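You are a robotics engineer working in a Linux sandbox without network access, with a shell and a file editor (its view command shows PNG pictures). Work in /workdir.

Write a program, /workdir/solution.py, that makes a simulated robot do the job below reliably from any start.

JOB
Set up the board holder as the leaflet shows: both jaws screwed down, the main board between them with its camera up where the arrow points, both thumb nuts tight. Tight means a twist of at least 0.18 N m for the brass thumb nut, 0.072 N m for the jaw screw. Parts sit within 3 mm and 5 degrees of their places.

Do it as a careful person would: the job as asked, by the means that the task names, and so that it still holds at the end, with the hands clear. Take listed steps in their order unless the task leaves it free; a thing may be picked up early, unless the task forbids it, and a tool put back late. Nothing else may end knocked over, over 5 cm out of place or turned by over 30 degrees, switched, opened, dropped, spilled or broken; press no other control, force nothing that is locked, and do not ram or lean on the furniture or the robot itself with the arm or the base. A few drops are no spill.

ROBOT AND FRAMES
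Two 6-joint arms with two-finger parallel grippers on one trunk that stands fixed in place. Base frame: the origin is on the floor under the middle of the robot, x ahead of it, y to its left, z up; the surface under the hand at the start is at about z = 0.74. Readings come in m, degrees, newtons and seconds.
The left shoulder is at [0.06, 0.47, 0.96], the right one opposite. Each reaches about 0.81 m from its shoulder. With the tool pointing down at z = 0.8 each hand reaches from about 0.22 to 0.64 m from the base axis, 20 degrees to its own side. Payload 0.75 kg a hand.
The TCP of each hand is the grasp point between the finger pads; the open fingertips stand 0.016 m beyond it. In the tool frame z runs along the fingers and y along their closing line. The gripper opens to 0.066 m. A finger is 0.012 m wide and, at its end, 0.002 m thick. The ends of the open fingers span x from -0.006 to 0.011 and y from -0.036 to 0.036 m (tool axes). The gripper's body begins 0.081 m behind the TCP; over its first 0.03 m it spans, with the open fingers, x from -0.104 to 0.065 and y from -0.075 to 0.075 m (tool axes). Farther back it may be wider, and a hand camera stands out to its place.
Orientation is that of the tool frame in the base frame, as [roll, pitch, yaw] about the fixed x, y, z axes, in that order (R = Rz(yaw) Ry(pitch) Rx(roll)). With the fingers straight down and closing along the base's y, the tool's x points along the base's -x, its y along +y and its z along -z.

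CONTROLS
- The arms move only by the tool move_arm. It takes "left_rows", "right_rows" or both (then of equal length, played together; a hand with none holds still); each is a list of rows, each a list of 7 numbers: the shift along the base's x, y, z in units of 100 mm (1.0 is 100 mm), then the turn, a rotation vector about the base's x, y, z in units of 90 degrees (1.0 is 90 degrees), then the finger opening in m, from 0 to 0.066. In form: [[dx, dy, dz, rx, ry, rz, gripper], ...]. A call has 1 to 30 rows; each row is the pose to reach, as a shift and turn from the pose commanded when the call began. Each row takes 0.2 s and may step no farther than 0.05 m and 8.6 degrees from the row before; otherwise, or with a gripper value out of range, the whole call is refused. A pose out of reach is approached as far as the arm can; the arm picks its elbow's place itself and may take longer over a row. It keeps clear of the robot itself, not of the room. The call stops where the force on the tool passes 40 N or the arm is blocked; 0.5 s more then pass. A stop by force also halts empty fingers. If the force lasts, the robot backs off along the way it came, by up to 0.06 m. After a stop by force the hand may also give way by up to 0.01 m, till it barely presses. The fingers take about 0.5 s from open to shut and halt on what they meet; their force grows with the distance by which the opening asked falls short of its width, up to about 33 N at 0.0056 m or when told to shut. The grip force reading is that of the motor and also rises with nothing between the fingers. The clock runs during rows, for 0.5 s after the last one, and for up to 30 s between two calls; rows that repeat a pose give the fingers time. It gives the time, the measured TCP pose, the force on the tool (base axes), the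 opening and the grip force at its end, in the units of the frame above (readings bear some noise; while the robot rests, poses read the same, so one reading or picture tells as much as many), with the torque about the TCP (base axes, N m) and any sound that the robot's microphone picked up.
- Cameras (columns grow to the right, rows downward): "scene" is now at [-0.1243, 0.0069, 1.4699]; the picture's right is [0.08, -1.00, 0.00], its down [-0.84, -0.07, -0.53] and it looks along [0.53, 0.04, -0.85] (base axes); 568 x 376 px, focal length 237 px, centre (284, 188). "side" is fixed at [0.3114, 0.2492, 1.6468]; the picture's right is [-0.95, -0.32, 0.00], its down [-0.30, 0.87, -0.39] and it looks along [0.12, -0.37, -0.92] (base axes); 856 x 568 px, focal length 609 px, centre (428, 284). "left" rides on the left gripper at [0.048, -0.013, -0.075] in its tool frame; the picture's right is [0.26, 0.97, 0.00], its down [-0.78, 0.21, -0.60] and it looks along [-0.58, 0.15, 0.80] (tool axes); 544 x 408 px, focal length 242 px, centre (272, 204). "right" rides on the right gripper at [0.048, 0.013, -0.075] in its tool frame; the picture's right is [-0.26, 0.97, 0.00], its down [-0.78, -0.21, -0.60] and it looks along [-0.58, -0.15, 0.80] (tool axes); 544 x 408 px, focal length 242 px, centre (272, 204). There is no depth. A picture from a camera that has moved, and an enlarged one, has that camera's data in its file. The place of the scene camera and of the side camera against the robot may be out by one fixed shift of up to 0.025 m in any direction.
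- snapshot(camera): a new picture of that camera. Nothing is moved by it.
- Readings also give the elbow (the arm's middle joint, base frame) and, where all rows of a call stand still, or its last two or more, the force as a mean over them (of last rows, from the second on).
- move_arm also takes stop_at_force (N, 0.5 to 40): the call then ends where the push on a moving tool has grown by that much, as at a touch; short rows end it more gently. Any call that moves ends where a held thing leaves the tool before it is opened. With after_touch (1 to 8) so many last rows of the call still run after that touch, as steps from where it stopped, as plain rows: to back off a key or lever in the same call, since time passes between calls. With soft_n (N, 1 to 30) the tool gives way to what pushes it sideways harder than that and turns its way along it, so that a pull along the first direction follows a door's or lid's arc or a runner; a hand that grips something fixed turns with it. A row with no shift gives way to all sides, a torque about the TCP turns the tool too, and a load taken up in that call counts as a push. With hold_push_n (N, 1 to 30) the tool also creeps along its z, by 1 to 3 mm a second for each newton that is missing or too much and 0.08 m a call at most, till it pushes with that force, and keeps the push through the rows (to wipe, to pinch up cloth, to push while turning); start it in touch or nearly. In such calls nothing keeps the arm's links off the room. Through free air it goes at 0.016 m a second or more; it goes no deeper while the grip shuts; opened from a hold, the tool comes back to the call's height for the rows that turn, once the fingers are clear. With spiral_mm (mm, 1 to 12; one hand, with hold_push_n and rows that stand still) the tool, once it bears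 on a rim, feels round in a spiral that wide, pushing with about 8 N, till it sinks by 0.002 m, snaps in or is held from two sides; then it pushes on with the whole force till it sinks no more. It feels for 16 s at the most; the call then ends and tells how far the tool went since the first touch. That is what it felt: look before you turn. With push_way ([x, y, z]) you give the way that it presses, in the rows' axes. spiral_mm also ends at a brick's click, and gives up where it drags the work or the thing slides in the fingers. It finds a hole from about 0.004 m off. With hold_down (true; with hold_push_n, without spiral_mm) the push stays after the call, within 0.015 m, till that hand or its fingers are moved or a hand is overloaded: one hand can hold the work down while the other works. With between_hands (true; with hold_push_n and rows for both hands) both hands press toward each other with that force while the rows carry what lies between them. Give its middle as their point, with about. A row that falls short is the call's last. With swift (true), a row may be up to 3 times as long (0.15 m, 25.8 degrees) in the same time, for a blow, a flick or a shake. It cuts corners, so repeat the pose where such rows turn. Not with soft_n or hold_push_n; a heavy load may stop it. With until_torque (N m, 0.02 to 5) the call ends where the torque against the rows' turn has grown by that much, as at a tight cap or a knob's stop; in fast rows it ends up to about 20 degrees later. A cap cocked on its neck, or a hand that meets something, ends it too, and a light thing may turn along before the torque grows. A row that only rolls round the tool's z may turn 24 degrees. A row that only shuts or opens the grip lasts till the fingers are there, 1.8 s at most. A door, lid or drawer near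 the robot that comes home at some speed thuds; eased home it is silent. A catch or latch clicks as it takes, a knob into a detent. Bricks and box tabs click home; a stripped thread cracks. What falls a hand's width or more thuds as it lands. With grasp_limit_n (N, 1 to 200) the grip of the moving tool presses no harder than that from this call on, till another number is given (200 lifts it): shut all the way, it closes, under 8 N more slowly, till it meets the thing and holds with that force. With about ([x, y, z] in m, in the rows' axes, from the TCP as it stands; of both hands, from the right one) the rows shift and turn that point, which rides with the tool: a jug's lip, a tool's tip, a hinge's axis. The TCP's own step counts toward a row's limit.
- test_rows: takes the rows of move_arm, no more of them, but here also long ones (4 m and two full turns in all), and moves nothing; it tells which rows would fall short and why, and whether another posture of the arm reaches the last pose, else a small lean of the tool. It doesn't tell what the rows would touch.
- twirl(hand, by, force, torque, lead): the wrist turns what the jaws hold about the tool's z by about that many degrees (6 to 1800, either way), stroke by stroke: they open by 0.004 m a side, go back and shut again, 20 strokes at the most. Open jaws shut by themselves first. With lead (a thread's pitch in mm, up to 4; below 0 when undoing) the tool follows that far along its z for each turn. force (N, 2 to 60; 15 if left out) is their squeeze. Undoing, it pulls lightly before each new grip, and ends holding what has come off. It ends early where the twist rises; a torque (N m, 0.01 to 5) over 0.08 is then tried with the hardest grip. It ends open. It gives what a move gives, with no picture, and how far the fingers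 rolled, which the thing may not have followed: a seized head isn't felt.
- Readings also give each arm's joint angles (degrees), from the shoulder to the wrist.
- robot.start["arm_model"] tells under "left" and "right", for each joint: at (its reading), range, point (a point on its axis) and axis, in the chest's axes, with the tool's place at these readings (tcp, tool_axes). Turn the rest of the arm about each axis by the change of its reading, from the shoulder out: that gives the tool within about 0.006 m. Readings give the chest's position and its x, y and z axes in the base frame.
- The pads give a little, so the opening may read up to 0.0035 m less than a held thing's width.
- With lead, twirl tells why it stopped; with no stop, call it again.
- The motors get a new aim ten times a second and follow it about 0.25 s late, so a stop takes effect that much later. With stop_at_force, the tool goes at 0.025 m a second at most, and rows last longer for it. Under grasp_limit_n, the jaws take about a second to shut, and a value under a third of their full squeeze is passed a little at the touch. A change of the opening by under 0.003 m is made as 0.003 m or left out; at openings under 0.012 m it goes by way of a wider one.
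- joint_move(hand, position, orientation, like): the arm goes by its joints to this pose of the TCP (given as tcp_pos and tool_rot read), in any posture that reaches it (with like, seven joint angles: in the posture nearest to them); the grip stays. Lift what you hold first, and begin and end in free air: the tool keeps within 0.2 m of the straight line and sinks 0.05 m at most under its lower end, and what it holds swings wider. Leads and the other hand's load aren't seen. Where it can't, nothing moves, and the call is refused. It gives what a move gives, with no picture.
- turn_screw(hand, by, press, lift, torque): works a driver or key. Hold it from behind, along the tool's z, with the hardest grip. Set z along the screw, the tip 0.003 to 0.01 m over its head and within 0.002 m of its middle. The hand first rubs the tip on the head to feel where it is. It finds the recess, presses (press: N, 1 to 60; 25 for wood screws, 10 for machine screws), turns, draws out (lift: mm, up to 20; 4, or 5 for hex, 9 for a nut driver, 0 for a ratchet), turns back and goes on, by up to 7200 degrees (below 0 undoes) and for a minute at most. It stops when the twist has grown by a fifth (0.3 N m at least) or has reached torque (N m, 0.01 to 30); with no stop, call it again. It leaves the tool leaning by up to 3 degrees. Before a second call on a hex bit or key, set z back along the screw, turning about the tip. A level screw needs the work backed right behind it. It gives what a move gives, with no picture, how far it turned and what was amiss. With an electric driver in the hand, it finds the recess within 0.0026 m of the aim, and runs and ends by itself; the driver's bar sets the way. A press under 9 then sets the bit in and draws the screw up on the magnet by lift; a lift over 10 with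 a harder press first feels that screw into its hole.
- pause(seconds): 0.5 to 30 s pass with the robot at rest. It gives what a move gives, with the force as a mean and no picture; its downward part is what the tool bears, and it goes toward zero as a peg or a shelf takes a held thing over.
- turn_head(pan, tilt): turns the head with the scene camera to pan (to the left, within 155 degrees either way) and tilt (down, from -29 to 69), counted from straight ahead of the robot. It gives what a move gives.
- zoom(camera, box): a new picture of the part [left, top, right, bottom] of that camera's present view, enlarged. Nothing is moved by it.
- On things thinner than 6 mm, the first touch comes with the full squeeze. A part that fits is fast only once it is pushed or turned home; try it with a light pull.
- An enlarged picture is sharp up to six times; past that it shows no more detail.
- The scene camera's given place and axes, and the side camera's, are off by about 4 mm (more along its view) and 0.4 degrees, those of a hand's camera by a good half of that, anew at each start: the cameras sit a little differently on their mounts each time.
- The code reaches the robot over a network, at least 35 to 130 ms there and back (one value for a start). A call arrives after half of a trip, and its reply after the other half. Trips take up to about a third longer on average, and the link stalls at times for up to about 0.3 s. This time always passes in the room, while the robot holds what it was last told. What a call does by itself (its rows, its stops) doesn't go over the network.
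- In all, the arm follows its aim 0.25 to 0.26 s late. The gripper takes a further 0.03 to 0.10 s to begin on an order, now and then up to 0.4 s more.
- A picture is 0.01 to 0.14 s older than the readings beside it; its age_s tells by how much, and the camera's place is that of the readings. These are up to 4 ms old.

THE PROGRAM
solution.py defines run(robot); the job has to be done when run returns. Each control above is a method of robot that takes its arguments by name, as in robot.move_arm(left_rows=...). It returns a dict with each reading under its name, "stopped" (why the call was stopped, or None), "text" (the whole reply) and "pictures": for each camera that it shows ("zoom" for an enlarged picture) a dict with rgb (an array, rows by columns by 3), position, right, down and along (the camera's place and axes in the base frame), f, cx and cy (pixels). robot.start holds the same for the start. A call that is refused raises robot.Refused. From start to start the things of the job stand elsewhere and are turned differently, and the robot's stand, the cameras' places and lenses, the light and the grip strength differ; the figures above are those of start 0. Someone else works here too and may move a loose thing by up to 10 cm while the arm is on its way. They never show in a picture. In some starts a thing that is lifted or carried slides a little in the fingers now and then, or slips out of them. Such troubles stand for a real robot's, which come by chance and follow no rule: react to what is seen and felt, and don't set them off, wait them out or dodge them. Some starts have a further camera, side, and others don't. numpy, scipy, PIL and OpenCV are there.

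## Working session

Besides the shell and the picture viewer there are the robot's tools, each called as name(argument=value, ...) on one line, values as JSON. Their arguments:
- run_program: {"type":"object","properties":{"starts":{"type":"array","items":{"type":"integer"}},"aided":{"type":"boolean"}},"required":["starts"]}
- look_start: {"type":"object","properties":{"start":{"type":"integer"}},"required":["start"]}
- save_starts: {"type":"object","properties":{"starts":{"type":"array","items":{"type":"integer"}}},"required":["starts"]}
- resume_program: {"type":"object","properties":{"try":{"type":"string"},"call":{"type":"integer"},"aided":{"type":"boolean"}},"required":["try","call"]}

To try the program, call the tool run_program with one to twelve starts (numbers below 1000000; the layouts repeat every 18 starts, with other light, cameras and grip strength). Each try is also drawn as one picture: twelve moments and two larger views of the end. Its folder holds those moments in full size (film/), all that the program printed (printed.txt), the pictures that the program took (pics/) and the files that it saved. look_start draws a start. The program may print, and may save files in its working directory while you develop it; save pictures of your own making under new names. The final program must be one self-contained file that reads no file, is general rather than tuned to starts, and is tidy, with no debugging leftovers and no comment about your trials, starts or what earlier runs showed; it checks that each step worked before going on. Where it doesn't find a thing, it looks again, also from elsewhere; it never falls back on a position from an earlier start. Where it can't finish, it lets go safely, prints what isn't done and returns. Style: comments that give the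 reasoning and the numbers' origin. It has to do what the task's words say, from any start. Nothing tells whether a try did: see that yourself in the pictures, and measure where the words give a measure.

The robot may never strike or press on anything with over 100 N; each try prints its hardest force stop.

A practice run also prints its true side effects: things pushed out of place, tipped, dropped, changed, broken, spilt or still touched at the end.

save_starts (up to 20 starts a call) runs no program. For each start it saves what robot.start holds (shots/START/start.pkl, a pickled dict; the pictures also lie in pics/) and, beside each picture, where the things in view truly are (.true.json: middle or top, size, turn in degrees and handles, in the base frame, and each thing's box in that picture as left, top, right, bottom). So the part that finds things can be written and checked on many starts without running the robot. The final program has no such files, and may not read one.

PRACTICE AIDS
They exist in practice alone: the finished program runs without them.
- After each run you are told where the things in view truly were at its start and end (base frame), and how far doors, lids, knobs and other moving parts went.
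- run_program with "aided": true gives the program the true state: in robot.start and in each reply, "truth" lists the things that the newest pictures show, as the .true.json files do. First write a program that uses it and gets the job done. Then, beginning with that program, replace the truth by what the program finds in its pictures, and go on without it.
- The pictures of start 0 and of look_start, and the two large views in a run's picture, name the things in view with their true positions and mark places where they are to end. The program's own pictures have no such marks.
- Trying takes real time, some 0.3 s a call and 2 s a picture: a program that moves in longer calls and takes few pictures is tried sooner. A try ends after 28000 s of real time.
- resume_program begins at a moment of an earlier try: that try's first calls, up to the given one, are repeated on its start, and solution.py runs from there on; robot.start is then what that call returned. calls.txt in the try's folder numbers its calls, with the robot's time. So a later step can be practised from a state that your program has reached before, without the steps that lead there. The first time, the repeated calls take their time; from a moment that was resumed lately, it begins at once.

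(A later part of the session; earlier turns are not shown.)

```bash
cd /workdir && cat src/h_hands.py
```

```text
# ----------------------------------------------------------------------------------------------
# Handling: taking a part, setting it into its seat, and turning it
# ----------------------------------------------------------------------------------------------

LEVEL = (0.006, 0.006)   # radians by which a part that stands flat may seem to tilt
FAINT = 0.56             # the share of its edges that has to show of a dark part between the black fingers


class Hands(Planner):
    def check(self, arm, reply=None):
        if arm.held and arm.width < arm.gripped - min(4, arm.gripped / 2):
            arm.held = None
            raise Trouble("it slipped out of the fingers")
        if reply and reply["stopped"]:
            raise Trouble("the %s arm was stopped: %s" % (arm.side, reply["stopped"]))

    def rise(self, arm):
        """Straight up to the carrying height, or by the shoulder alone at the end of the reach."""
        low = min([lowest(gripper(round(arm.width)), arm.pose)]
                  + [lowest(thing.shape.solids, thing.pose) for thing in [arm.held] if thing])
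        lack = TABLE + CARRY - low
        if lack > 8 and arm.outline(lifted(arm.pose, lack)) is not None:
            self.check(arm, arm.go(lifted(arm.pose, lack / 4), lifted(arm.pose, lack)))
        elif lack > 8:
            self.check(arm, arm.drive([arm.q - np.eye(6)[1] * lack / 700 * k for k in (0.3, 1)]))

    def travel(self, arm, T, grip=None):
        """Over to T, coming down on it from the carrying height."""
        for other in self.arms:
            if other is not arm:
                self.park(other)
        self.rise(arm)
        low = min([lowest(gripper(round(arm.width)), T)]
                  + [lowest(thing.shape.solids, T @ arm.hold) for thing in [arm.held] if thing])
        over = lifted(T, max(0.0, TABLE + CARRY - low))
        over = over if arm.outline(over) is not None else lifted(T, max(0.0, TABLE + STUD_TOP + 5 - low))
        arm.parked = False
        self.check(arm, arm.drive(self.route(arm, over), grip))
        self.check(arm, arm.follow(between(over, T, 20)))

    def park(self, arm):
        """Beside the mat, out of the head's view and of the other arm's way."""
        if not arm.parked:
            self.rise(arm)
            self.check(arm, arm.drive(self.route(arm, frame(posture(0, 0), (300, arm.sign * 400, 980)))))
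            arm.parked = True

    def find_fingers(self, arm, view, reach):
        """The fingers' outline tells where the hand's camera truly sits against them."""
        view.blockers, tool = [], inv(arm.eye)
        seen = fit(view, fingers_shape(arm.width), tool, reach, (tool, spread(2.5, rad(0.3))))
        self.note("eye", seen.share, gap(inv(seen.pose), arm.eye)[:3])
        if seen.share > 0.85:
            arm.eye = inv(seen.pose)

    def outlooks(self, arm, point, distance, swings):
        """Poses from which the hand's camera sees a point, one for each swing round it that is in reach."""
        bearing, probe, found = np.arctan2(*(point - arm.shoulder)[1::-1]), Thing(HOLDER, None), []
        # The fingers hide the middle of the picture, so the point is put a little under it.
        ahead = arm.eye[:3, 3] + distance * unit([-0.42, arm.sign * 0.08, 0.9])
        for swing in swings:
            axes = [posture(bearing + swing, lean) for lean in rad([10, 20, 30, 40])]
            poses = [frame(R, point - R @ ahead) for R in axes]
            costs = [self.effort(arm, T, OPEN, probe) + 99 * (self.room(shift(25) @ T, OPEN)[1] < 19) for T in poses]
            found += [poses[np.argmin(costs)]] * bool(min(costs) < 20)
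        return found

    def calibrate(self, arm):
        """Looks at the holder from three sides, from so far off that no error can bring a knock."""
        if arm.calibrated:
            return
        good = 0
        for T in self.outlooks(arm, carry(self.holder.pose, UP * PLATE), 220, rad([0, 35, -35, 70, -70])):
            if good < 3:
                self.travel(arm, T, OPEN)
                good += self.register(self.picture(arm), 15 if good else 60)
        if not good:
            raise Trouble("the %s hand's camera doesn't make out the holder" % arm.side)
        arm.calibrated = True

    def spot(self, arm, thing, mm):
        """Finds a loose part in the hand's picture, within so many mm of where it should be."""
        mounted = self.mounted(thing)
        base = thing if mounted else thing.base or thing   # a screw in its block is found by the block
        if mounted:
            self.register(self.picture(arm))
            mm = 1.0 if thing.base in self.fitted else mm
        if base.shape is SCREW and tilt_of(base.pose) < 1:   # it stands in a jaw's hole
            seen = self.gauge(arm, base, base.pose, (0.6, 0.6, 1.0), 0.02, False)
        else:
            view = self.picture(arm, thing.middle, 2 * base.shape.radius + 4 * mm + 20)
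            tilt = (0.06, 0.06) if base.shape is BOARD or mounted else LEVEL
            if base.shape is SCREW:
                seen = self.silhouette(view, base, 2 * mm + 3)
                seen.place = max(aliases(SCREW, seen.place), key=lambda pose: np.trace(inv(pose) @ base.pose))
            else:
                high = mm if mounted else min(mm, 1.5)
                seen = self.match(view, base, (mm, mm, high), (*tilt, mm / 60), 4 * mm * (mm > 3))
            # The driver's black flanks show poorly against the fingers; it helps if it is just where it was seen.
            unmoved = norm(gap(seen.place, base.pose)[:3]) < mm < 3
            seen.good |= base.shape is DRIVER and seen.share > FAINT and unmoved
        self.note("spot", seen.share, gap(seen.place, base.pose), view=seen.view, things=[(base, seen.place)])
        if seen.good:
            self.relocate(base, seen.place)
        if not seen.good or base is not thing and self.match(seen.view, thing, 0.4, (0.03, 0.03, 0.001)).share < 0.5:
            self.doubts.append(thing.middle)
            if not (mounted and seen.share > 0.35):   # a poor fit, yet something is there
                thing.base = None
            raise Trouble("it isn't where it was")

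    def inspect(self, arm, view):
        """Finds how the part sits in the fingers. It can slide and swing between the pads; the driver's
        tapered handle can also skew and roll, and its black flanks don't show against the fingers."""
        thing, driver = arm.held, arm.held.shape is DRIVER
        if driver:
            pads = frame(thing.pose[:3, :3], carry(arm.pose, TIP - UP * 12))
            loose, swings, skews = ((2, 1, 2), (0.1, 0.1, 0.15)), range(-16, 17, 8), range(-8, 9, 4)
        else:
            pads = arm.pose @ shift(*TIP - UP * 2)
            loose, swings, skews = ((1.5, 0.4, 1.5), (0.02, 0.06, 0.03)), range(-36, 37, 9), (0,)
        seen = self.match(view, thing, *loose, axes=pads)
        if seen.share < (0.7 if driver else 0.8):
            slides = [frame(exp(rad([skew, swing, 0])), (x, 0, z)) for swing in swings for skew in skews
                      for x, z in ((0, 0), (4, 0), (-4, 0), (0, 4))]
            guesses = [pads @ slide @ inv(pads) @ thing.pose for slide in slides]
            seen = self.recognise(view, thing, guesses, *loose, pads)
            # A dark screw shows poorly between the black fingers; it helps if it is just where it should be.
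            off = gap(seen.place, thing.pose)
            unmoved = norm(off[:3]) < 2.5 and norm(off[3:]) < rad(5)
            seen.good |= seen.share > FAINT and seen.count > 20 and (driver or unmoved)
        self.note("held", seen.share, seen.count, gap(seen.place, thing.pose), view=view, things=[(thing, seen.place)])
        if seen.good:   # the driver's roll doesn't matter: the blades find the recess and the mat rights the handle
            arm.hold = inv(arm.pose) @ seen.place @ flat(0, 0, 0, -driver * yaw_of(inv(thing.pose) @ seen.place))
            arm.update()
        return seen.good

    def close_up(self, arm):
        return self.picture(arm, arm.held.middle, 3 * arm.held.shape.radius + 20)

    def lower(self, arm, point, goal, depth, slack, expected=1.0):
        """Feels down with a point of the tool, which is to meet the goal within the slack, till it
        is so deep under it (True) or is held up (False). Each step that it doesn't follow adds
        about 1.4 N. Higher than a touch is expected, the shoulder's play is the likelier cause."""
        def off():
            return carry(arm.pose, point) - goal

        idle = astray = 0
        while off()[2] > -depth:
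            high = off()[2]
            miss = off()[:2] - arm.levers(point)[1] * max(high, 0)
            wait = norm(miss) > slack + 0.3 * max(0, high - 1.5) and high > -1.2
            if idle > (2 if high < expected else 6) or wait and astray > 3 and high < expected:
                return False
            wait &= astray <= 3
            aside = -0.6 * miss / max(1.0, norm(miss) / (1.5 if high < expected else 5)) * (norm(miss) > 0.7 * slack)
            self.check(arm, arm.step(point, -1.3 * (not wait), aside))
            self.note("  step", wait, miss, high)
            astray = astray + 1 if wait else 0
            idle = 0 if high - off()[2] > 0.4 else idle + (not wait)
        return True

    def back_off(self, arm, point, height):
        """Takes the push away and lifts a point of the tool to this height."""
        for count in range(6):
            lack = height - carry(arm.pose, point)[2]
            if lack > 1:
                if not count:
                    arm.ease()
                self.check(arm, arm.step(point, min(lack, 5)))

    def approach(self, arm, thing, grasp):
        """Hovers over a part and looks at it and its close neighbours. Tells whether the plan holds."""
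        planned = thing.pose @ grasp.pose
        self.travel(arm, lifted(planned, 45), grasp.opening)
        self.spot(arm, thing, 6)
        for other in self.loose:
            if other not in (thing, thing.base) and not other.base and clearance(
                    other.shape.solids, other.pose, thing.shape.solids, thing.pose) < 15:
                seen = self.match(self.picture(arm), other, (4, 4, 1.5), (*LEVEL, 0.07))
                self.note("neighbour", seen.share, gap(seen.place, other.pose))
                self.relocate(other, seen.place if seen.good else other.pose)
        T = thing.pose @ grasp.pose
        return norm(gap(T, planned)[3:]) < rad(12) and self.effort(arm, T, grasp.opening, thing) < np.inf

    def pick(self, arm, thing, grasp):
        """Takes a part and lifts it. Tells whether it could be seen how it sits in the fingers."""
        def at(z):
            return lifted(thing.pose @ grasp.pose, z)

        self.check(arm, arm.go(at(30), at(15)))
        self.spot(arm, thing, 1.5)
        self.check(arm, arm.go(at(9)))
        goal = carry(at(0), TIP)
        if thing.shape is BOARD or thing.shape is SCREW and tilt_of(thing.pose) > 1:
            self.lower(arm, TIP, goal, 0.8, 1.0)   # these are so low that the tips have to touch down
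        else:
            self.lower(arm, TIP, goal, -0.6, 1.0, -1)
            self.back_off(arm, TIP, goal[2] - 1.5)
        if carry(arm.pose, TIP)[2] > goal[2] + 4:
            raise Trouble("the fingers don't get down to it")
        miss = inv(arm.pose) @ at(0)
        arm.pinch(0)
        self.note("grip", gap(miss, np.eye(4)), arm.width, arm.squeeze)
        if not -4 < arm.width - grasp.width < 2.5:
            arm.pinch(grasp.opening)
            raise Trouble("the fingers didn't get hold of it")
        self.origins.setdefault(thing.shape, thing.pose)
        # Closing centres the part between the pads and squares it up to them.
        arm.held, arm.gripped, arm.opening, thing.base = thing, arm.width, grasp.opening, None
        arm.hold = shift(*(carry(miss, TIP) - TIP) * (1, 0, 1)) @ inv(grasp.pose)
        arm.update()
        self.check(arm, arm.go(*(lifted(arm.pose, z) for z in (3, 7, 12, 18, 25, 34))))
        if self.inspect(arm, self.close_up(arm)):
            return True
        self.rise(arm)   # against another background
        return self.inspect(arm, self.close_up(arm))

    def let_go(self, arm):
        arm.ease()
        if arm.held and arm.held.shape is SCREW:
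            # It is so light that any strain left between the pads and its hole would fling it out. So the
            # squeeze is taken off by steps, and the limit on it is lifted only once the fingers are open.
            for grip, newtons in ((0, 12), (0, 5), (0, 2), (0, 1), (arm.opening, 1)):
                arm.pinch(grip, grasp_limit_n=newtons)
            arm.pinch(arm.opening, grasp_limit_n=200)
        else:
            arm.pinch(arm.opening)
        arm.held = None
        arm.go(lifted(arm.pose, 6), lifted(arm.pose, 25))

    def put(self, arm, seat):
        """Sets the held part into its seat; it stays in the fingers. The joints jitter by about
        1 mm, more than the holes' clearance, so the part is touched down and slid till it drops in."""
        thing = arm.held
        _, chosen, pose = self.way_in(arm, seat)
        nominal = carry(pose, seat.point) + UP * seat.entry
        mouth = nominal.copy()

        def at(*heights):
            cost, _, pose = self.way_in(arm, seat, [chosen])
            if cost == np.inf:
                raise Trouble("it can't be set down as it sits in the fingers")
            return [shift(*(mouth - carry(pose, seat.point) + UP * z)) @ pose @ inv(arm.hold) for z in heights]

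        def off():
            return carry(thing.pose, seat.point) - mouth

        def height():
            return off()[2]

        def look(anew=False):
            if anew or thing.shape is not SCREW:
                self.register(self.picture(arm))
            view = self.picture(arm, mouth + UP * 9, 70) if thing.shape is SCREW else self.close_up(arm)
            self.inspect(arm, view)
            if seat.guide.shape is JAW:   # the hole is the jaw's, and the jaw can shift on its stud
                seen = self.match(view, seat.guide, 0.7, (*LEVEL, 0.02))
                if not seen.good:   # swung round it, perhaps onto a rail
                    stud = carry(seat.guide.pose, (STUD_X - JAW_X, 0, 0))
                    seen = self.recognise(view, seat.guide, [swung(lifted(seat.guide.pose, 1), UP * turn, stud)
                                                             for turn in rad(np.arange(-12, 13, 3))], 1, 0.04)
                self.note("guide", seen.share, gap(seen.place, seat.guide.pose))
                mouth[:] = carry(seen.place if seen.good else seat.guide.pose, (HOLE_X - JAW_X, 0, JAW_HIGH))

        def point():
            return carry(arm.hold, seat.point)

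        def sink(around):
            """Down the stud or the hole, centred anew wherever it sticks. A screw draws a shifted jaw into
            place on its way. It is set right down if it will go, as a drop beside the plate's hole kicks
            the jaw away; one that hasn't even gone in by its own width would topple when let go."""
< truncated lines 274-283 >
...turn True
            return thing.shape is not SCREW or height() < seat.slack + 2 - seat.entry

        self.travel(arm, *at(20))
        if seat.guide is None:
            self.check(arm, arm.go(*at(12, 6)))
            self.lower(arm, point(), mouth, 8, 5, 2.5)
            return
        look(True)
        self.check(arm, arm.go(*at(14, 9)))
        caught = min(2.8, seat.entry - 1.5)   # deeper than any chamfer or error of sight
        slack = 0.6 if thing.shape is SCREW else 0.9
        for attempt in range(12):
            look(attempt % 3 == 0)
            if norm(gap(*at(0), arm.pose)[3:]) > rad(3):   # it has swung between the pads
                self.check(arm, arm.go(*at(14, 12, 9)))
                look(True)
            # Where the first tries miss, the sight may be out: the later ones spiral round the mouth.
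            around = exp(UP * 2.4 * attempt)[0] * slack * np.sqrt(max(0, attempt - 2))
            self.lower(arm, point(), mouth + around, caught, slack)
            self.note("stop", off())
            look()
            self.note("caught?", off())
            if height() < -1:
                self.lower(arm, point(), mouth + around, caught, slack)
            if height() < -caught and sink(around):
                return
            self.back_off(arm, point(), mouth[2] + 6)
        raise Trouble("it doesn't go in")

    def gauge(self, arm, thing, pose, mm, turn, anew=True):
        """Looks at a part on the holder that should be at about this pose."""
        if anew:
            self.register(self.picture(arm))
        view = self.picture(arm, carry(pose, thing.shape.solids[0].middle), 3 * thing.shape.radius + 20)
        guesses = [lifted(pose, z) for z in (0, -1.5, 1.5, 3, 5, 8)]
        # A short search as well, since a wide one can be drawn off by the rails' bright edges.
        fits = [self.recognise(view, thing, guesses, np.minimum(mm, most), turn) for most in (0.7, 9)]
        seen = max(fits, key=Fit.worth)
        self.note("gauge", seen.share, gap(seen.place, pose), view=view, things=[(thing, seen.place)])
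        return seen

    def idle_twists(self, arm, poses):
        """The twist that the wrist reads at each step of a turn through free air. It is the joints'
        friction, which changes smoothly along the way and reaches 0.3 N m where the hand leans far."""
        twists = []
        for T in poses:
            self.check(arm, arm.follow([T]))
            twists.append(arm.twist)
        self.note("idle", np.array(twists))
        return np.convolve(np.pad(twists, 2, "reflect"), np.array([1, 2, 3, 2, 1]) / 9, "valid")


class Turning:
    """Runs a screw or a thumb nut down its thread by strokes of the fingers, and tightens the nut."""

    def __init__(self, hands, thing):
        self.hands, self.thing, self.nut = hands, thing, thing.shape is NUT
        self.pitch, self.width, self.opening = (1.0, 2 * NUT_R, 39) if self.nut else (0.8, 2 * HEAD_R, 21)   # M6, M5
        self.home, self.axis = TABLE + DECK + (0.4 if self.nut else -SHANK), shift(*thing.pose[:2, 3])
        self.arm, self.lean, self.first, self.last = hands.sweep(thing, *self.span(self.home), self.opening)
        self.angles = np.linspace(0, self.first - self.last, int(deg(self.first - self.last) / 7.5) + 2)[1:]
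        self.idle, self.twist = None, 0.0

    @property
    def left(self):
        """How far it still has to go down."""
        return self.thing.pose[2, 3] - self.home

    def span(self, z):
        """From the fingertips' height up to the top of what they hold, for the part at z."""
        if self.nut:
            return z + 7, z + NUT_HIGH
        return max(z + SHANK - 2.5, TABLE + DECK + 0.2), z + SHANK + HEAD

    def at(self, heading, z=0.0):
        return shift(z=z) @ self.axis @ pinch_pose(0, 0, *self.span(self.thing.pose[2, 3]), heading, self.lean)

    def measure(self, anew=True):
        seen = self.hands.gauge(self.arm, self.thing, self.thing.pose, (0.25, 0.25, 1.0), (0.01, 0.01, 0.001), anew)
        if seen.good:
            self.thing.pose = lifted(self.axis, max(self.home, seen.place[2, 3]))
        return seen

    def holds(self):
        """The pads give by 1.2 to 1.8 mm on a good hold."""
        return -2.0 < self.arm.width - self.width < 0.5

    def swing(self, poses):
        """Turns till the twist grows by a little over the task's, and tells whether it did."""
        return "torque" in (self.arm.follow(poses, pressing=True, until_torque=0.23)["stopped"] or "")

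    def slip(self, poses):
        """Turns all the way, however the pads slip."""
        return not self.arm.follow(poses, pressing=True)["stopped"]

    def wrench(self, poses):
        """Turns step by step, reading the twist at rest, and tells whether it passed the task's 0.18 N m
        by more than the reading's noise (0.035). It goes on to 0.33 if the pads hold that."""
        self.twist = 0.0
        for pose, idle in zip(poses, self.idle):
            if self.twist > 0.33 or not self.slip([pose]) or not self.holds():
                break
            self.twist = max(self.twist, self.arm.twist - idle)
        self.hands.note("twist", self.twist)
        return self.twist > 0.22

    def stroke(self, turn, slack):
        """One grip and turn. Tells how far the fingers went with a good hold, and what the turn found."""
        hands, arm, first = self.hands, self.arm, self.first
        goal, touching = carry(self.at(first), TIP), not self.nut and self.left < 2.2
        floor = goal[2] - 1 - self.nut * min(self.left, 3)   # any lower, the fingers would foul a jaw's brackets
        for _ in range(3):   # the shoulder may overshoot either way
            # Once little of the screw's head is left to hold, the tips go down on the jaw.
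            free = hands.lower(arm, TIP, goal, *((-0.6, slack) if touching else (-1.0, slack, -1)))
            hands.back_off(arm, TIP, floor)
            high = carry(arm.pose, TIP)[2] - goal[2]
            if high < 2.5 or not free:
                break
        miss = carry(inv(flat(*carry(self.at(first), TIP), first)), carry(arm.pose, TIP))   #dbg
        arm.pinch(0)
        # It follows the thread, 1 mm ahead, which keeps a light push on it.
        before = arm.pose
        found = self.holds() and turn([self.at(first - a, -1 - self.pitch * a / 2 / np.pi) for a in self.angles])
        turned, held = wrap(yaw_of(before @ inv(arm.pose)) - 1.5) + 1.5, self.holds()
        hands.note("stroke", turn == self.wrench or slack < 1, deg(turned), miss, arm.width, arm.twist, found and turn != self.slip and "torque")
        self.thing.pose = lifted(self.thing.pose, -min(self.left, self.pitch * turned / 2 / np.pi))
        arm.ease()
        if arm.width < self.width / 2:   # the fingers have shut beside it, so they get clear before they open
            high = 13.0
            hands.check(arm, arm.go(lifted(arm.pose, 6), lifted(arm.pose, 18)))
        arm.pinch(self.opening)
        self.swing_back(turned, max(0.0, high - 1))   # over whatever the tips have come down on
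        return turned * held, found and held

    def swing_back(self, turned, higher=0.0):
        arm, first = self.arm, self.first
        headings = np.linspace(first - turned, first, int(abs(deg(turned)) / 7.5) + 2)
        self.hands.check(arm, arm.follow([self.at(heading, 4.5 + self.nut + higher) for heading in headings]))
        # Farther off than the open fingers' clearance, one of them has caught on something.
        if norm((carry(arm.pose, TIP) - carry(self.at(first), TIP))[:2]) > (self.opening - self.width) / 2:
            self.hands.note("caught finger")
            self.hands.check(arm, arm.go(lifted(arm.pose, 14), self.at(first, 18), self.at(first, 7)))

    def run_down(self):
        """Long strokes, with a look about once a turn, till it is seen or felt to be down. They end
        well short of the nut's seat, since a stop on torque comes up to 20 degrees late."""
        since, lowest_yet, idle, enough = 0.0, self.left, 0, 1.3 if self.nut else 0.1
        for _ in range(90):
            if self.left < enough and self.nut:
                return
            turned, stopped = self.stroke(*((self.swing, 2.2) if self.nut else (self.slip, 1.3)))
            stopped &= self.nut
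            since += turned
            if since > rad(300) or stopped or not turned or self.left < enough:
                if self.measure().good and self.left < enough + min(0.3 + 0.4 * stopped + 0.2 * idle, 1.1):
                    return
                idle = 0 if self.left < lowest_yet - 0.3 else idle + 1
                since, lowest_yet = 0.0, lowest_yet if idle else self.left
                if idle > 7:
                    break
        raise Trouble("it doesn't run down its thread")

    def make_tight(self):
        """The pads slip on the knurl till they meet a rib, one in 30 degrees; then the wrist feels
        the twist. It has to be felt in three strokes."""
        firm, self.idle = 0, self.hands.idle_twists(self.arm, [self.at(self.first - a, 5.5) for a in self.angles])
        self.swing_back(self.angles[-1])
        for _ in range(24):
            firm += self.stroke(self.wrench, 2.0)[1]
            if firm == 3:
                print("A thumb nut is tight, at %.2f N m." % self.twist)
                return
        raise Trouble("it can't be felt to be tight")

    def snug(self):
        """A further turn takes the screw to its seat, where the pads slip; the rest is the driver's work."""
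        turned = 0.0
        for _ in range(7):
            if turned < 2 * np.pi:
                turned += self.stroke(self.slip, 1.0)[0]

    def tighten(self):
        self.arm.opening = self.opening
        for heading in (self.last, self.first):   # looks from both ends set the arm's model right
            self.hands.travel(self.arm, self.at(heading, 22), self.opening)
            self.measure()
        self.arm.go(self.at(self.first, 10), self.at(self.first, 6))
        self.run_down()
        self.make_tight() if self.nut else self.snug()
        self.arm.go(lifted(self.arm.pose, 6), lifted(self.arm.pose, 22))
        if self.measure().good and self.left > 1.3:
            raise Trouble("it is stuck short of its seat")


class Driving:
    """Tightens a screw with the driver that a hand holds, by swinging the hand round the driver's axis."""

    def __init__(self, hands, arm, seat):
        self.hands, self.arm, self.mouth = hands, arm, seat.pose[:3, 3]
        cost, self.pose, first, last = hands.stance(arm, arm.held, arm.hold, seat)
        if cost == np.inf:
            raise Trouble("the arm can't swing it round the screw")
        self.headings = np.arange(first, last - 0.01, -rad(5))
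        self.heading, self.idle, self.twist, self.excess = self.headings[-1], None, 0.0, 0.0
        hands.note("stance", cost, deg(tilt_of(self.pose(first))), deg(tilt_of(self.pose((first + last) / 2))), deg(tilt_of(self.pose(last))), deg(wrap(first)), deg(wrap(last)))

    @property
    def tip(self):
        return self.arm.hold[:3, 3]

    def at(self, heading, z):
        return lifted(self.pose(heading), z) @ inv(self.arm.hold)

    def look(self):
        """Tells how far beside the recess the tip is seen. Its distance from the camera is the least
        sure, so that is counted where the line of sight to it passes 1.5 mm under the head's top."""
        hands, arm = self.hands, self.arm
        hands.register(hands.picture(arm))
        view = hands.picture(arm, carry(arm.held.pose, UP * 25), 110)
        hands.inspect(arm, view)
        hands.note("tip", arm.held.pose[:3, 3] - self.mouth, self.tip)
        return norm(cast(view.camera[:3, 3], arm.held.pose[None, :3, 3], self.mouth[2] - 1.5) - self.mouth[:2])

    def enter(self, attempt):
        """Sets the tip into the recess, a funnel that takes it from 2 mm off."""
        self.hands.check(self.arm, self.arm.go(*(self.at(self.headings[0], z) for z in (9, 7))))
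        self.look()
        around = exp(UP * 2.4 * attempt)[0] * np.sqrt(max(0, attempt - 1))
        passed = self.hands.lower(self.arm, self.tip, self.mouth + around, 4.5, 0.8)
        return self.look() < 2 and not passed

    def stroke(self):
        """Turns step by step, pressing with 8 N, and tells whether the screw got tight. Its twist grows
        by 0.05 N m a step. What that has over 0.17, more than friction and noise can feign, is summed;
        so it ends at about 0.35 N m, or after some more steps if the handle slips earlier."""
        arm, drift = self.arm, np.zeros(2)

        def aim(heading, press):
            q = arm.joints(shift(*-drift) @ self.at(heading, -2.5))
            return q + arm.lead(q, self.tip, -press * self.pose(heading)[:3, 2])

        self.hands.check(arm, arm.drive([aim(self.heading, press) for press in (4, 6, 8)], pressing=True))
        for self.heading, idle in zip(self.headings[1:], self.idle):
            self.hands.check(arm, arm.drive([aim(self.heading, 8)], pressing=True))
            # The hand is steered back over the recess, or the handle would swing between the pads.
            drift = 0.8 * drift + 0.5 * (arm.held.pose[:2, 3] - self.mouth[:2])
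            self.twist = arm.twist - idle
            self.excess += max(0.0, self.twist - 0.17)
            self.hands.note("  turn", round(deg(wrap(self.heading))), arm.twist - idle, arm.force, arm.held.pose[:3, 3] - self.mouth, arm.q * 0 + np.r_[deg(arm.q - arm.joints(self.at(self.heading, -2.5)))[:3], (arm.q - arm.joints(self.at(self.heading, -2.5)))[3:]], globals().get('probe_truth', str)())
            if self.excess > 0.4:
                return self.look() < 2.5
        return False

    def draw_out(self):
        """What the joints' friction keeps of the twist can jam the blades, so they turn back a little as they rise."""
        arm = self.arm
        arm.ease()
        self.hands.check(arm, arm.follow([arm.held.pose @ flat(0, 0, z, rad(z)) @ inv(arm.hold) for z in (2, 4, 6, 9)]))

    def swing_back(self):
        self.hands.check(self.arm, self.arm.follow([self.at(h, 12) for h in self.headings[::-1] if h >= self.heading]))
        self.heading = self.headings[0]

    def tighten(self):
        hands, arm, misses = self.hands, self.arm, 0
        hands.travel(arm, self.at(self.headings[0], 26))
        self.look()   # looks from both ends set the arm's model right
        hands.check(arm, arm.go(self.at(self.headings[0], 12)))
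        self.idle = hands.idle_twists(arm, [self.at(heading, 12) for heading in self.headings[1:]])
        self.look()
        for _ in range(16):
            self.swing_back()
            misses = 0 if self.enter(misses) else misses + 1
            tight = not misses and self.stroke()
            self.draw_out()
            if tight:
                print("A screw is tight, at %.2f N m." % self.twist)
                return True
        raise Trouble("the screw can't be felt to be tight")
```

```bash
cd /workdir && sed -n 268,288p src/h_hands.py; cat src/i_job.py
```

```text
            return carry(arm.hold, seat.point)

        def sink(around):
            """Down the stud or the hole, centred anew wherever it sticks. A screw draws a shifted jaw into
            place on its way. It is set right down if it will go, as a drop beside the plate's hole kicks
            the jaw away; one that hasn't even gone in by its own width would topple when let go."""
            mouth[:] = nominal + around
            for again in range(3):
                if height() > 10 - seat.entry + seat.slack or again:
                    arm.ease()
                    self.check(arm, arm.go(*at(*np.arange(height() - 1, 6 - seat.entry, -5),
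                                               min(height() - 0.5, seat.slack + 4 - seat.entry))))
                self.lower(arm, point(), mouth, seat.entry + (-0.5 if seat.slack else 2.5), 1.0, 2 - seat.entry)
                self.note("down", off(), seat.entry)
                if height() < 2 - seat.entry:
                    return True
            return thing.shape is not SCREW or height() < seat.slack + 2 - seat.entry

        self.travel(arm, *at(20))
        if seat.guide is None:
            self.check(arm, arm.go(*at(12, 6)))


# ----------------------------------------------------------------------------------------------
# The job, in the leaflet's order
# ----------------------------------------------------------------------------------------------

# Each step is a part and the end of the holder that it goes to: 1 where the arrow points, or -1.
# The driver goes to each screw and then back to where it lay.
STEPS = [(JAW, -1), (JAW, 1), (SCREW, 1), (SCREW, -1), (DRIVER, -1), (DRIVER, 1), (DRIVER, 0),
         (BOARD, 0), (NUT, -1), (NUT, 1)]
GAZES = [(0, 52), (-14, 46), (14, 58), (0, 40)]   # the head's pan and tilt, in degrees


class Setback(Exception):
    """A step that was done has come undone; the exception holds that step."""


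class Job(Hands):
    def __init__(self, robot):
        super().__init__(robot)
        self.todo, self.upset = list(STEPS), False

    def look_round(self, shape):
        """The loose parts of a shape. It looks with the head first, then with each hand's camera."""
        def found():
            return [thing for thing in self.loose if thing.shape is shape and self.trusted(thing)]

        for arm in self.arms:
            self.park(arm)
        for gaze in GAZES:
            chart = self.overview(*gaze)
            if self.holder is None and self.find_holder(chart):
                chart = self.overview(*gaze)
            if self.holder and (self.leaflet or self.find_leaflet(chart)):
                for end in (-1, 1) if shape is SCREW else ():
                    self.peek(end)
                self.survey(chart, shape)
                if shape in self.before:
                    self.search(chart, shape, fallen=True)
                self.note("survey", [(thing.shape.name, thing.middle.round()) for thing in self.loose])
                if found():
                    return found()
        if not self.leaflet:
            raise Trouble("the holder and its leaflet aren't in view")
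        for arm in self.arms:   # the head can't see behind the holder, nor close to the trunk
            self.calibrate(arm)
            for point in ([self.holder.pose[:3, 3] + (0, arm.sign * y, 0) for y in (200, 0, -130)]
                          + [np.array([NEAREST[0] + 50, arm.sign * y, TABLE]) for y in (60, 230)]):
                self.scan(arm, shape, point)
                if found():
                    return found()
        self.doubts = []
        raise Trouble("no loose %s is to be had" % shape.name)

    def peek(self, end):
        """Looks whether a jaw without its screw is still on its stud, and whether a screw stands in
        its hole after all: one that slips out right over it drops back in."""
        def blue(*circle):
            return np.median(tints(view.colour(view.pixel(carry(seen.pose, ring(*circle)))[None]))[..., BLUE])

        if self.fitted_at(SCREW, end):
            return
        jaw = self.fitted_at(JAW, end)
        hole = self.hole(jaw).pose
        view = self.picture(None, hole[:3, 3], 150)
        seen = self.match(view, jaw, (4, 4, 1), (*LEVEL, 0.02))
        self.note("peek", seen.share, seen.count, gap(seen.place, jaw.pose))
        if seen.share < 0.45:
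            self.fitted.remove(jaw)
            raise Setback(JAW, end)
        if seen.good and blue(HOLE_X - JAW_X, 0, SHANK + HEAD - 1, 2) > 0.5 * blue(5, 0, JAW_HIGH, 8):
            self.loose = [thing for thing in self.loose if thing.base is not jaw]   # no head hides the jaw's top
        elif seen.good and SCREW in self.before and not self.screw_in(jaw):
            screw, there = Thing(SCREW, hole, jaw), seen.place @ inv(jaw.pose) @ hole
            if self.recognise(view, screw, [lifted(there, z) for z in (0, 2, 4)], (0.6, 0.6, 1.0), 0.02).share > 0.6:
                self.loose.append(screw)

    def scan(self, arm, shape, point):
        """Searches the mat round a point with a hand's camera."""
        poses = self.outlooks(arm, point, 230, rad([0, 40, -40, 80, -80]))
        if poses:   # the camera has to be well ahead of the trunk to see down its front
            self.travel(arm, min(poses, key=lambda T: short((T @ arm.eye)[0, 3], NEAREST[0] + 60, 1)), OPEN)
            chart = Chart(self.picture(arm))
            for thing in self.things:
                chart.cover(thing, 1)
            for kind in (BLOCK, SCREW) if shape is SCREW else (shape,):
                self.search(chart, kind)
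            if shape is not SCREW:
                self.search(chart, shape, fallen=True)

    def seat(self, shape, end):
        H = self.holder.pose
        if shape is JAW:
            return Seat(JAW, H @ flat(end * JAW_X, 0, PLATE, np.pi * (end < 0)), self.holder,
                        STUD_TOP - PLATE, (STUD_X - JAW_X, 0, 0))
        if shape is SCREW:
            return self.hole(self.fitted_at(JAW, end))
        if shape is DRIVER and end:
            screw = self.fitted_at(SCREW, end)
            return Seat(DRIVER, shift(*screw.pose[:2, 3], TABLE + DECK + HEAD), screw)
        if shape is DRIVER:
            return Seat(DRIVER, self.origins[DRIVER])
        if shape is BOARD:
            return Seat(BOARD, H @ shift(z=DECK), self.holder, BRACKET)
        return Seat(NUT, H @ shift(end * STUD_X, 0, NUT_START), self.holder, STUD_TOP - NUT_START)

    def sits(self, arm, thing, seat):
        """Looks whether the part that was let go sits as it should. If it lies askew, it stays a
        loose part, to be taken again; if it isn't there, it has to be searched for."""
        shape = thing.shape
        due = flat(*seat.pose[:3, 3], yaw_of(thing.pose)) if shape in (SCREW, NUT) else seat.pose
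        # Sideways and upward in mm, and tilt in degrees. A jaw on a rail tilts by 3.8 degrees and a
        # board on a bracket by 2.3; the jaw's screw hole has to lie over the plate's.
        bounds = {JAW: (1.1, 1.6, 2.2), BOARD: (2.5, 1.2, 1.9), NUT: (1.6, 3.5, 7), SCREW: (1.8, 6, 8)}
        aside, high, tilt = bounds[shape]
        point = (HOLE_X - JAW_X, 0, 0) if shape is JAW else (0, 0, 0)
        for again in range(3):
            if again:   # from higher up, more of the holder shows
                self.check(arm, arm.go(lifted(arm.pose, 20)))
            seen = self.gauge(arm, thing, due, 1.5 + again, 0.04)
            if seen.good:
                thing.pose, thing.base = seen.place, seat.guide
                off = carry(seen.place, point) - carry(due, point)
                if norm(off[:2]) < aside and off[2] < high and deg(tilt_of(seen.place)) < tilt:
                    thing.pose = flat(*seen.place[:2, 3], due[2, 3], yaw_of(seen.place)) if shape is JAW else due
                    return
        raise Trouble("it sits askew" if thing.base else "it isn't to be seen in its place")

    def fetch(self, things, seat):
        """Takes one of these loose parts. Tells the arm, and the seat or halt that it can take it to."""
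        shape, mounted = things[0].shape, [thing for thing in things if self.mounted(thing)]
        if mounted or shape is not SCREW:   # the one that is on the holder already, or on the seat's side
            things = [max(mounted or things, key=lambda thing: thing.pose[1, 3] * (seat.pose - self.holder.pose)[1, 3])]
        for _ in range(6):   # what a hand's camera finds may call for another plan
            thing, arm, grasp, alias, to = self.plan(things, seat)
            if arm.held:
                return arm, to
            thing.pose = aliases(shape, thing.pose)[alias]
            if self.approach(arm, thing, grasp):
                self.before.setdefault(shape, self.chart)
                if not self.pick(arm, thing, grasp) and to.guide:
                    raise Trouble("it doesn't sit in the fingers as it should")
                return arm, to
        raise Trouble("no plan for it holds")

    def leg(self, shape, seat):
        """Takes a loose part to the seat and returns it, or only to a halt if no hand reaches both."""
        held = [arm.held for arm in self.arms if arm.held]
        things = held or self.look_round(shape)
        if shape is DRIVER and not seat.guide and not held:   # it is back if seen within half of the task's bounds
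            thing = things[0]
            if norm(thing.middle - carry(seat.pose, shape.solids[0].middle)) < 25 and (
                    thing.pose[:3, 2] @ seat.pose[:3, 2] > np.cos(rad(15))):
                return thing
        arm, to = self.fetch(things, seat)
        thing = arm.held
        if shape is DRIVER and to.guide:
            return Driving(self, arm, to).tighten()
        self.put(arm, to)
        self.let_go(arm)
        if to.guide:
            self.sits(arm, thing, to)
        if to is seat and to.guide:
            self.loose.remove(thing)
            self.fitted.append(thing)
            return thing

    def recover(self):
        """Lays down on the mat whatever a hand holds, and gets the hands clear."""
        for arm in self.arms:
            if not arm.parked:
                arm.ease()
            if arm.held:
                halts = [halt for halt in self.halts(arm.held) if not halt.guide]
                if not halts:
                    raise Trouble("the mat has no room for what the %s hand holds" % arm.side)
                self.put(arm, min(halts, key=lambda halt: halt.cost + self.way_in(arm, halt)[0]))
                self.let_go(arm)
            elif arm.grip == 0:
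                self.let_go(arm)
            self.rise(arm)

    def persist(self, what, step, tries, vital=False):
        """Repeats a step, clearing up after each mishap, till it gives a result or keeps failing alike.
        A vital step is one that the later ones can't do without."""
        troubles, self.mishaps, self.doubts = [], [], []
        while tries and not (len(troubles) > 5 and len(set(troubles[-6:])) == 1):
            tries -= 1
            try:
                if self.upset:
                    self.recover()
                self.upset, result = False, step()
                if result:
                    return result
            except (Trouble, np.linalg.LinAlgError) as trouble:   # a picture may also give a degenerate fit
                self.upset = True
                troubles.append(str(trouble))
                self.mishaps += [(arm, arm.pose) for arm in self.arms if not arm.parked]
                print("The %s: %s." % (what, trouble))
        if vital:
            raise Trouble("the %s can't be done" % what)
        print("Not done: the %s." % what)

    def tighten(self, thing):
        Turning(self, thing).tighten()
        return True

    def mount(self, shape, end):
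        if shape is DRIVER and not end and DRIVER not in self.origins:   # it was never taken
            return
        what = shape.name if shape is not DRIVER else "driver's work" if end else "driver's return"
        thing = self.persist(what, lambda: self.leg(shape, self.seat(shape, end)), 14, shape is not DRIVER)
        if shape in (SCREW, NUT):
            self.persist("turning of the " + shape.name, lambda: self.tighten(thing), 5)

    def prepare(self):
        """Till the arms have been matched to the head's picture, no plan can tell what is in reach."""
        self.look_round(JAW)
        for arm in self.arms:
            self.calibrate(arm)
            self.park(arm)
        return True

    def finish(self):
        try:
            if not all(arm.calibrated for arm in self.arms):
                self.persist("first look", self.prepare, 4, True)
            for _ in range(len(STEPS) + 6):   # enough for three setbacks
                try:
                    if self.todo:
                        self.mount(*self.todo[0])
                        self.todo.pop(0)
                except Setback as setback:
                    print("A %s has come off its place and is fitted again." % setback.args[0].name)
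                    self.todo.insert(0, setback.args)
        except Trouble as trouble:
            print("Giving up, as %s." % trouble)
        if self.todo:
            print("Not done: %s." % ", ".join(shape.name for shape, _ in self.todo))
        for arm in self.arms:
            self.persist("parking of the %s arm" % arm.side, lambda: self.park(arm) or True, 3)

    def work(self):
        for arm in self.arms:
            self.find_fingers(arm, arm.lens, (24, 12, 6, 3, 2))
        self.finish()


def run(robot):
    Job(robot).work()
```

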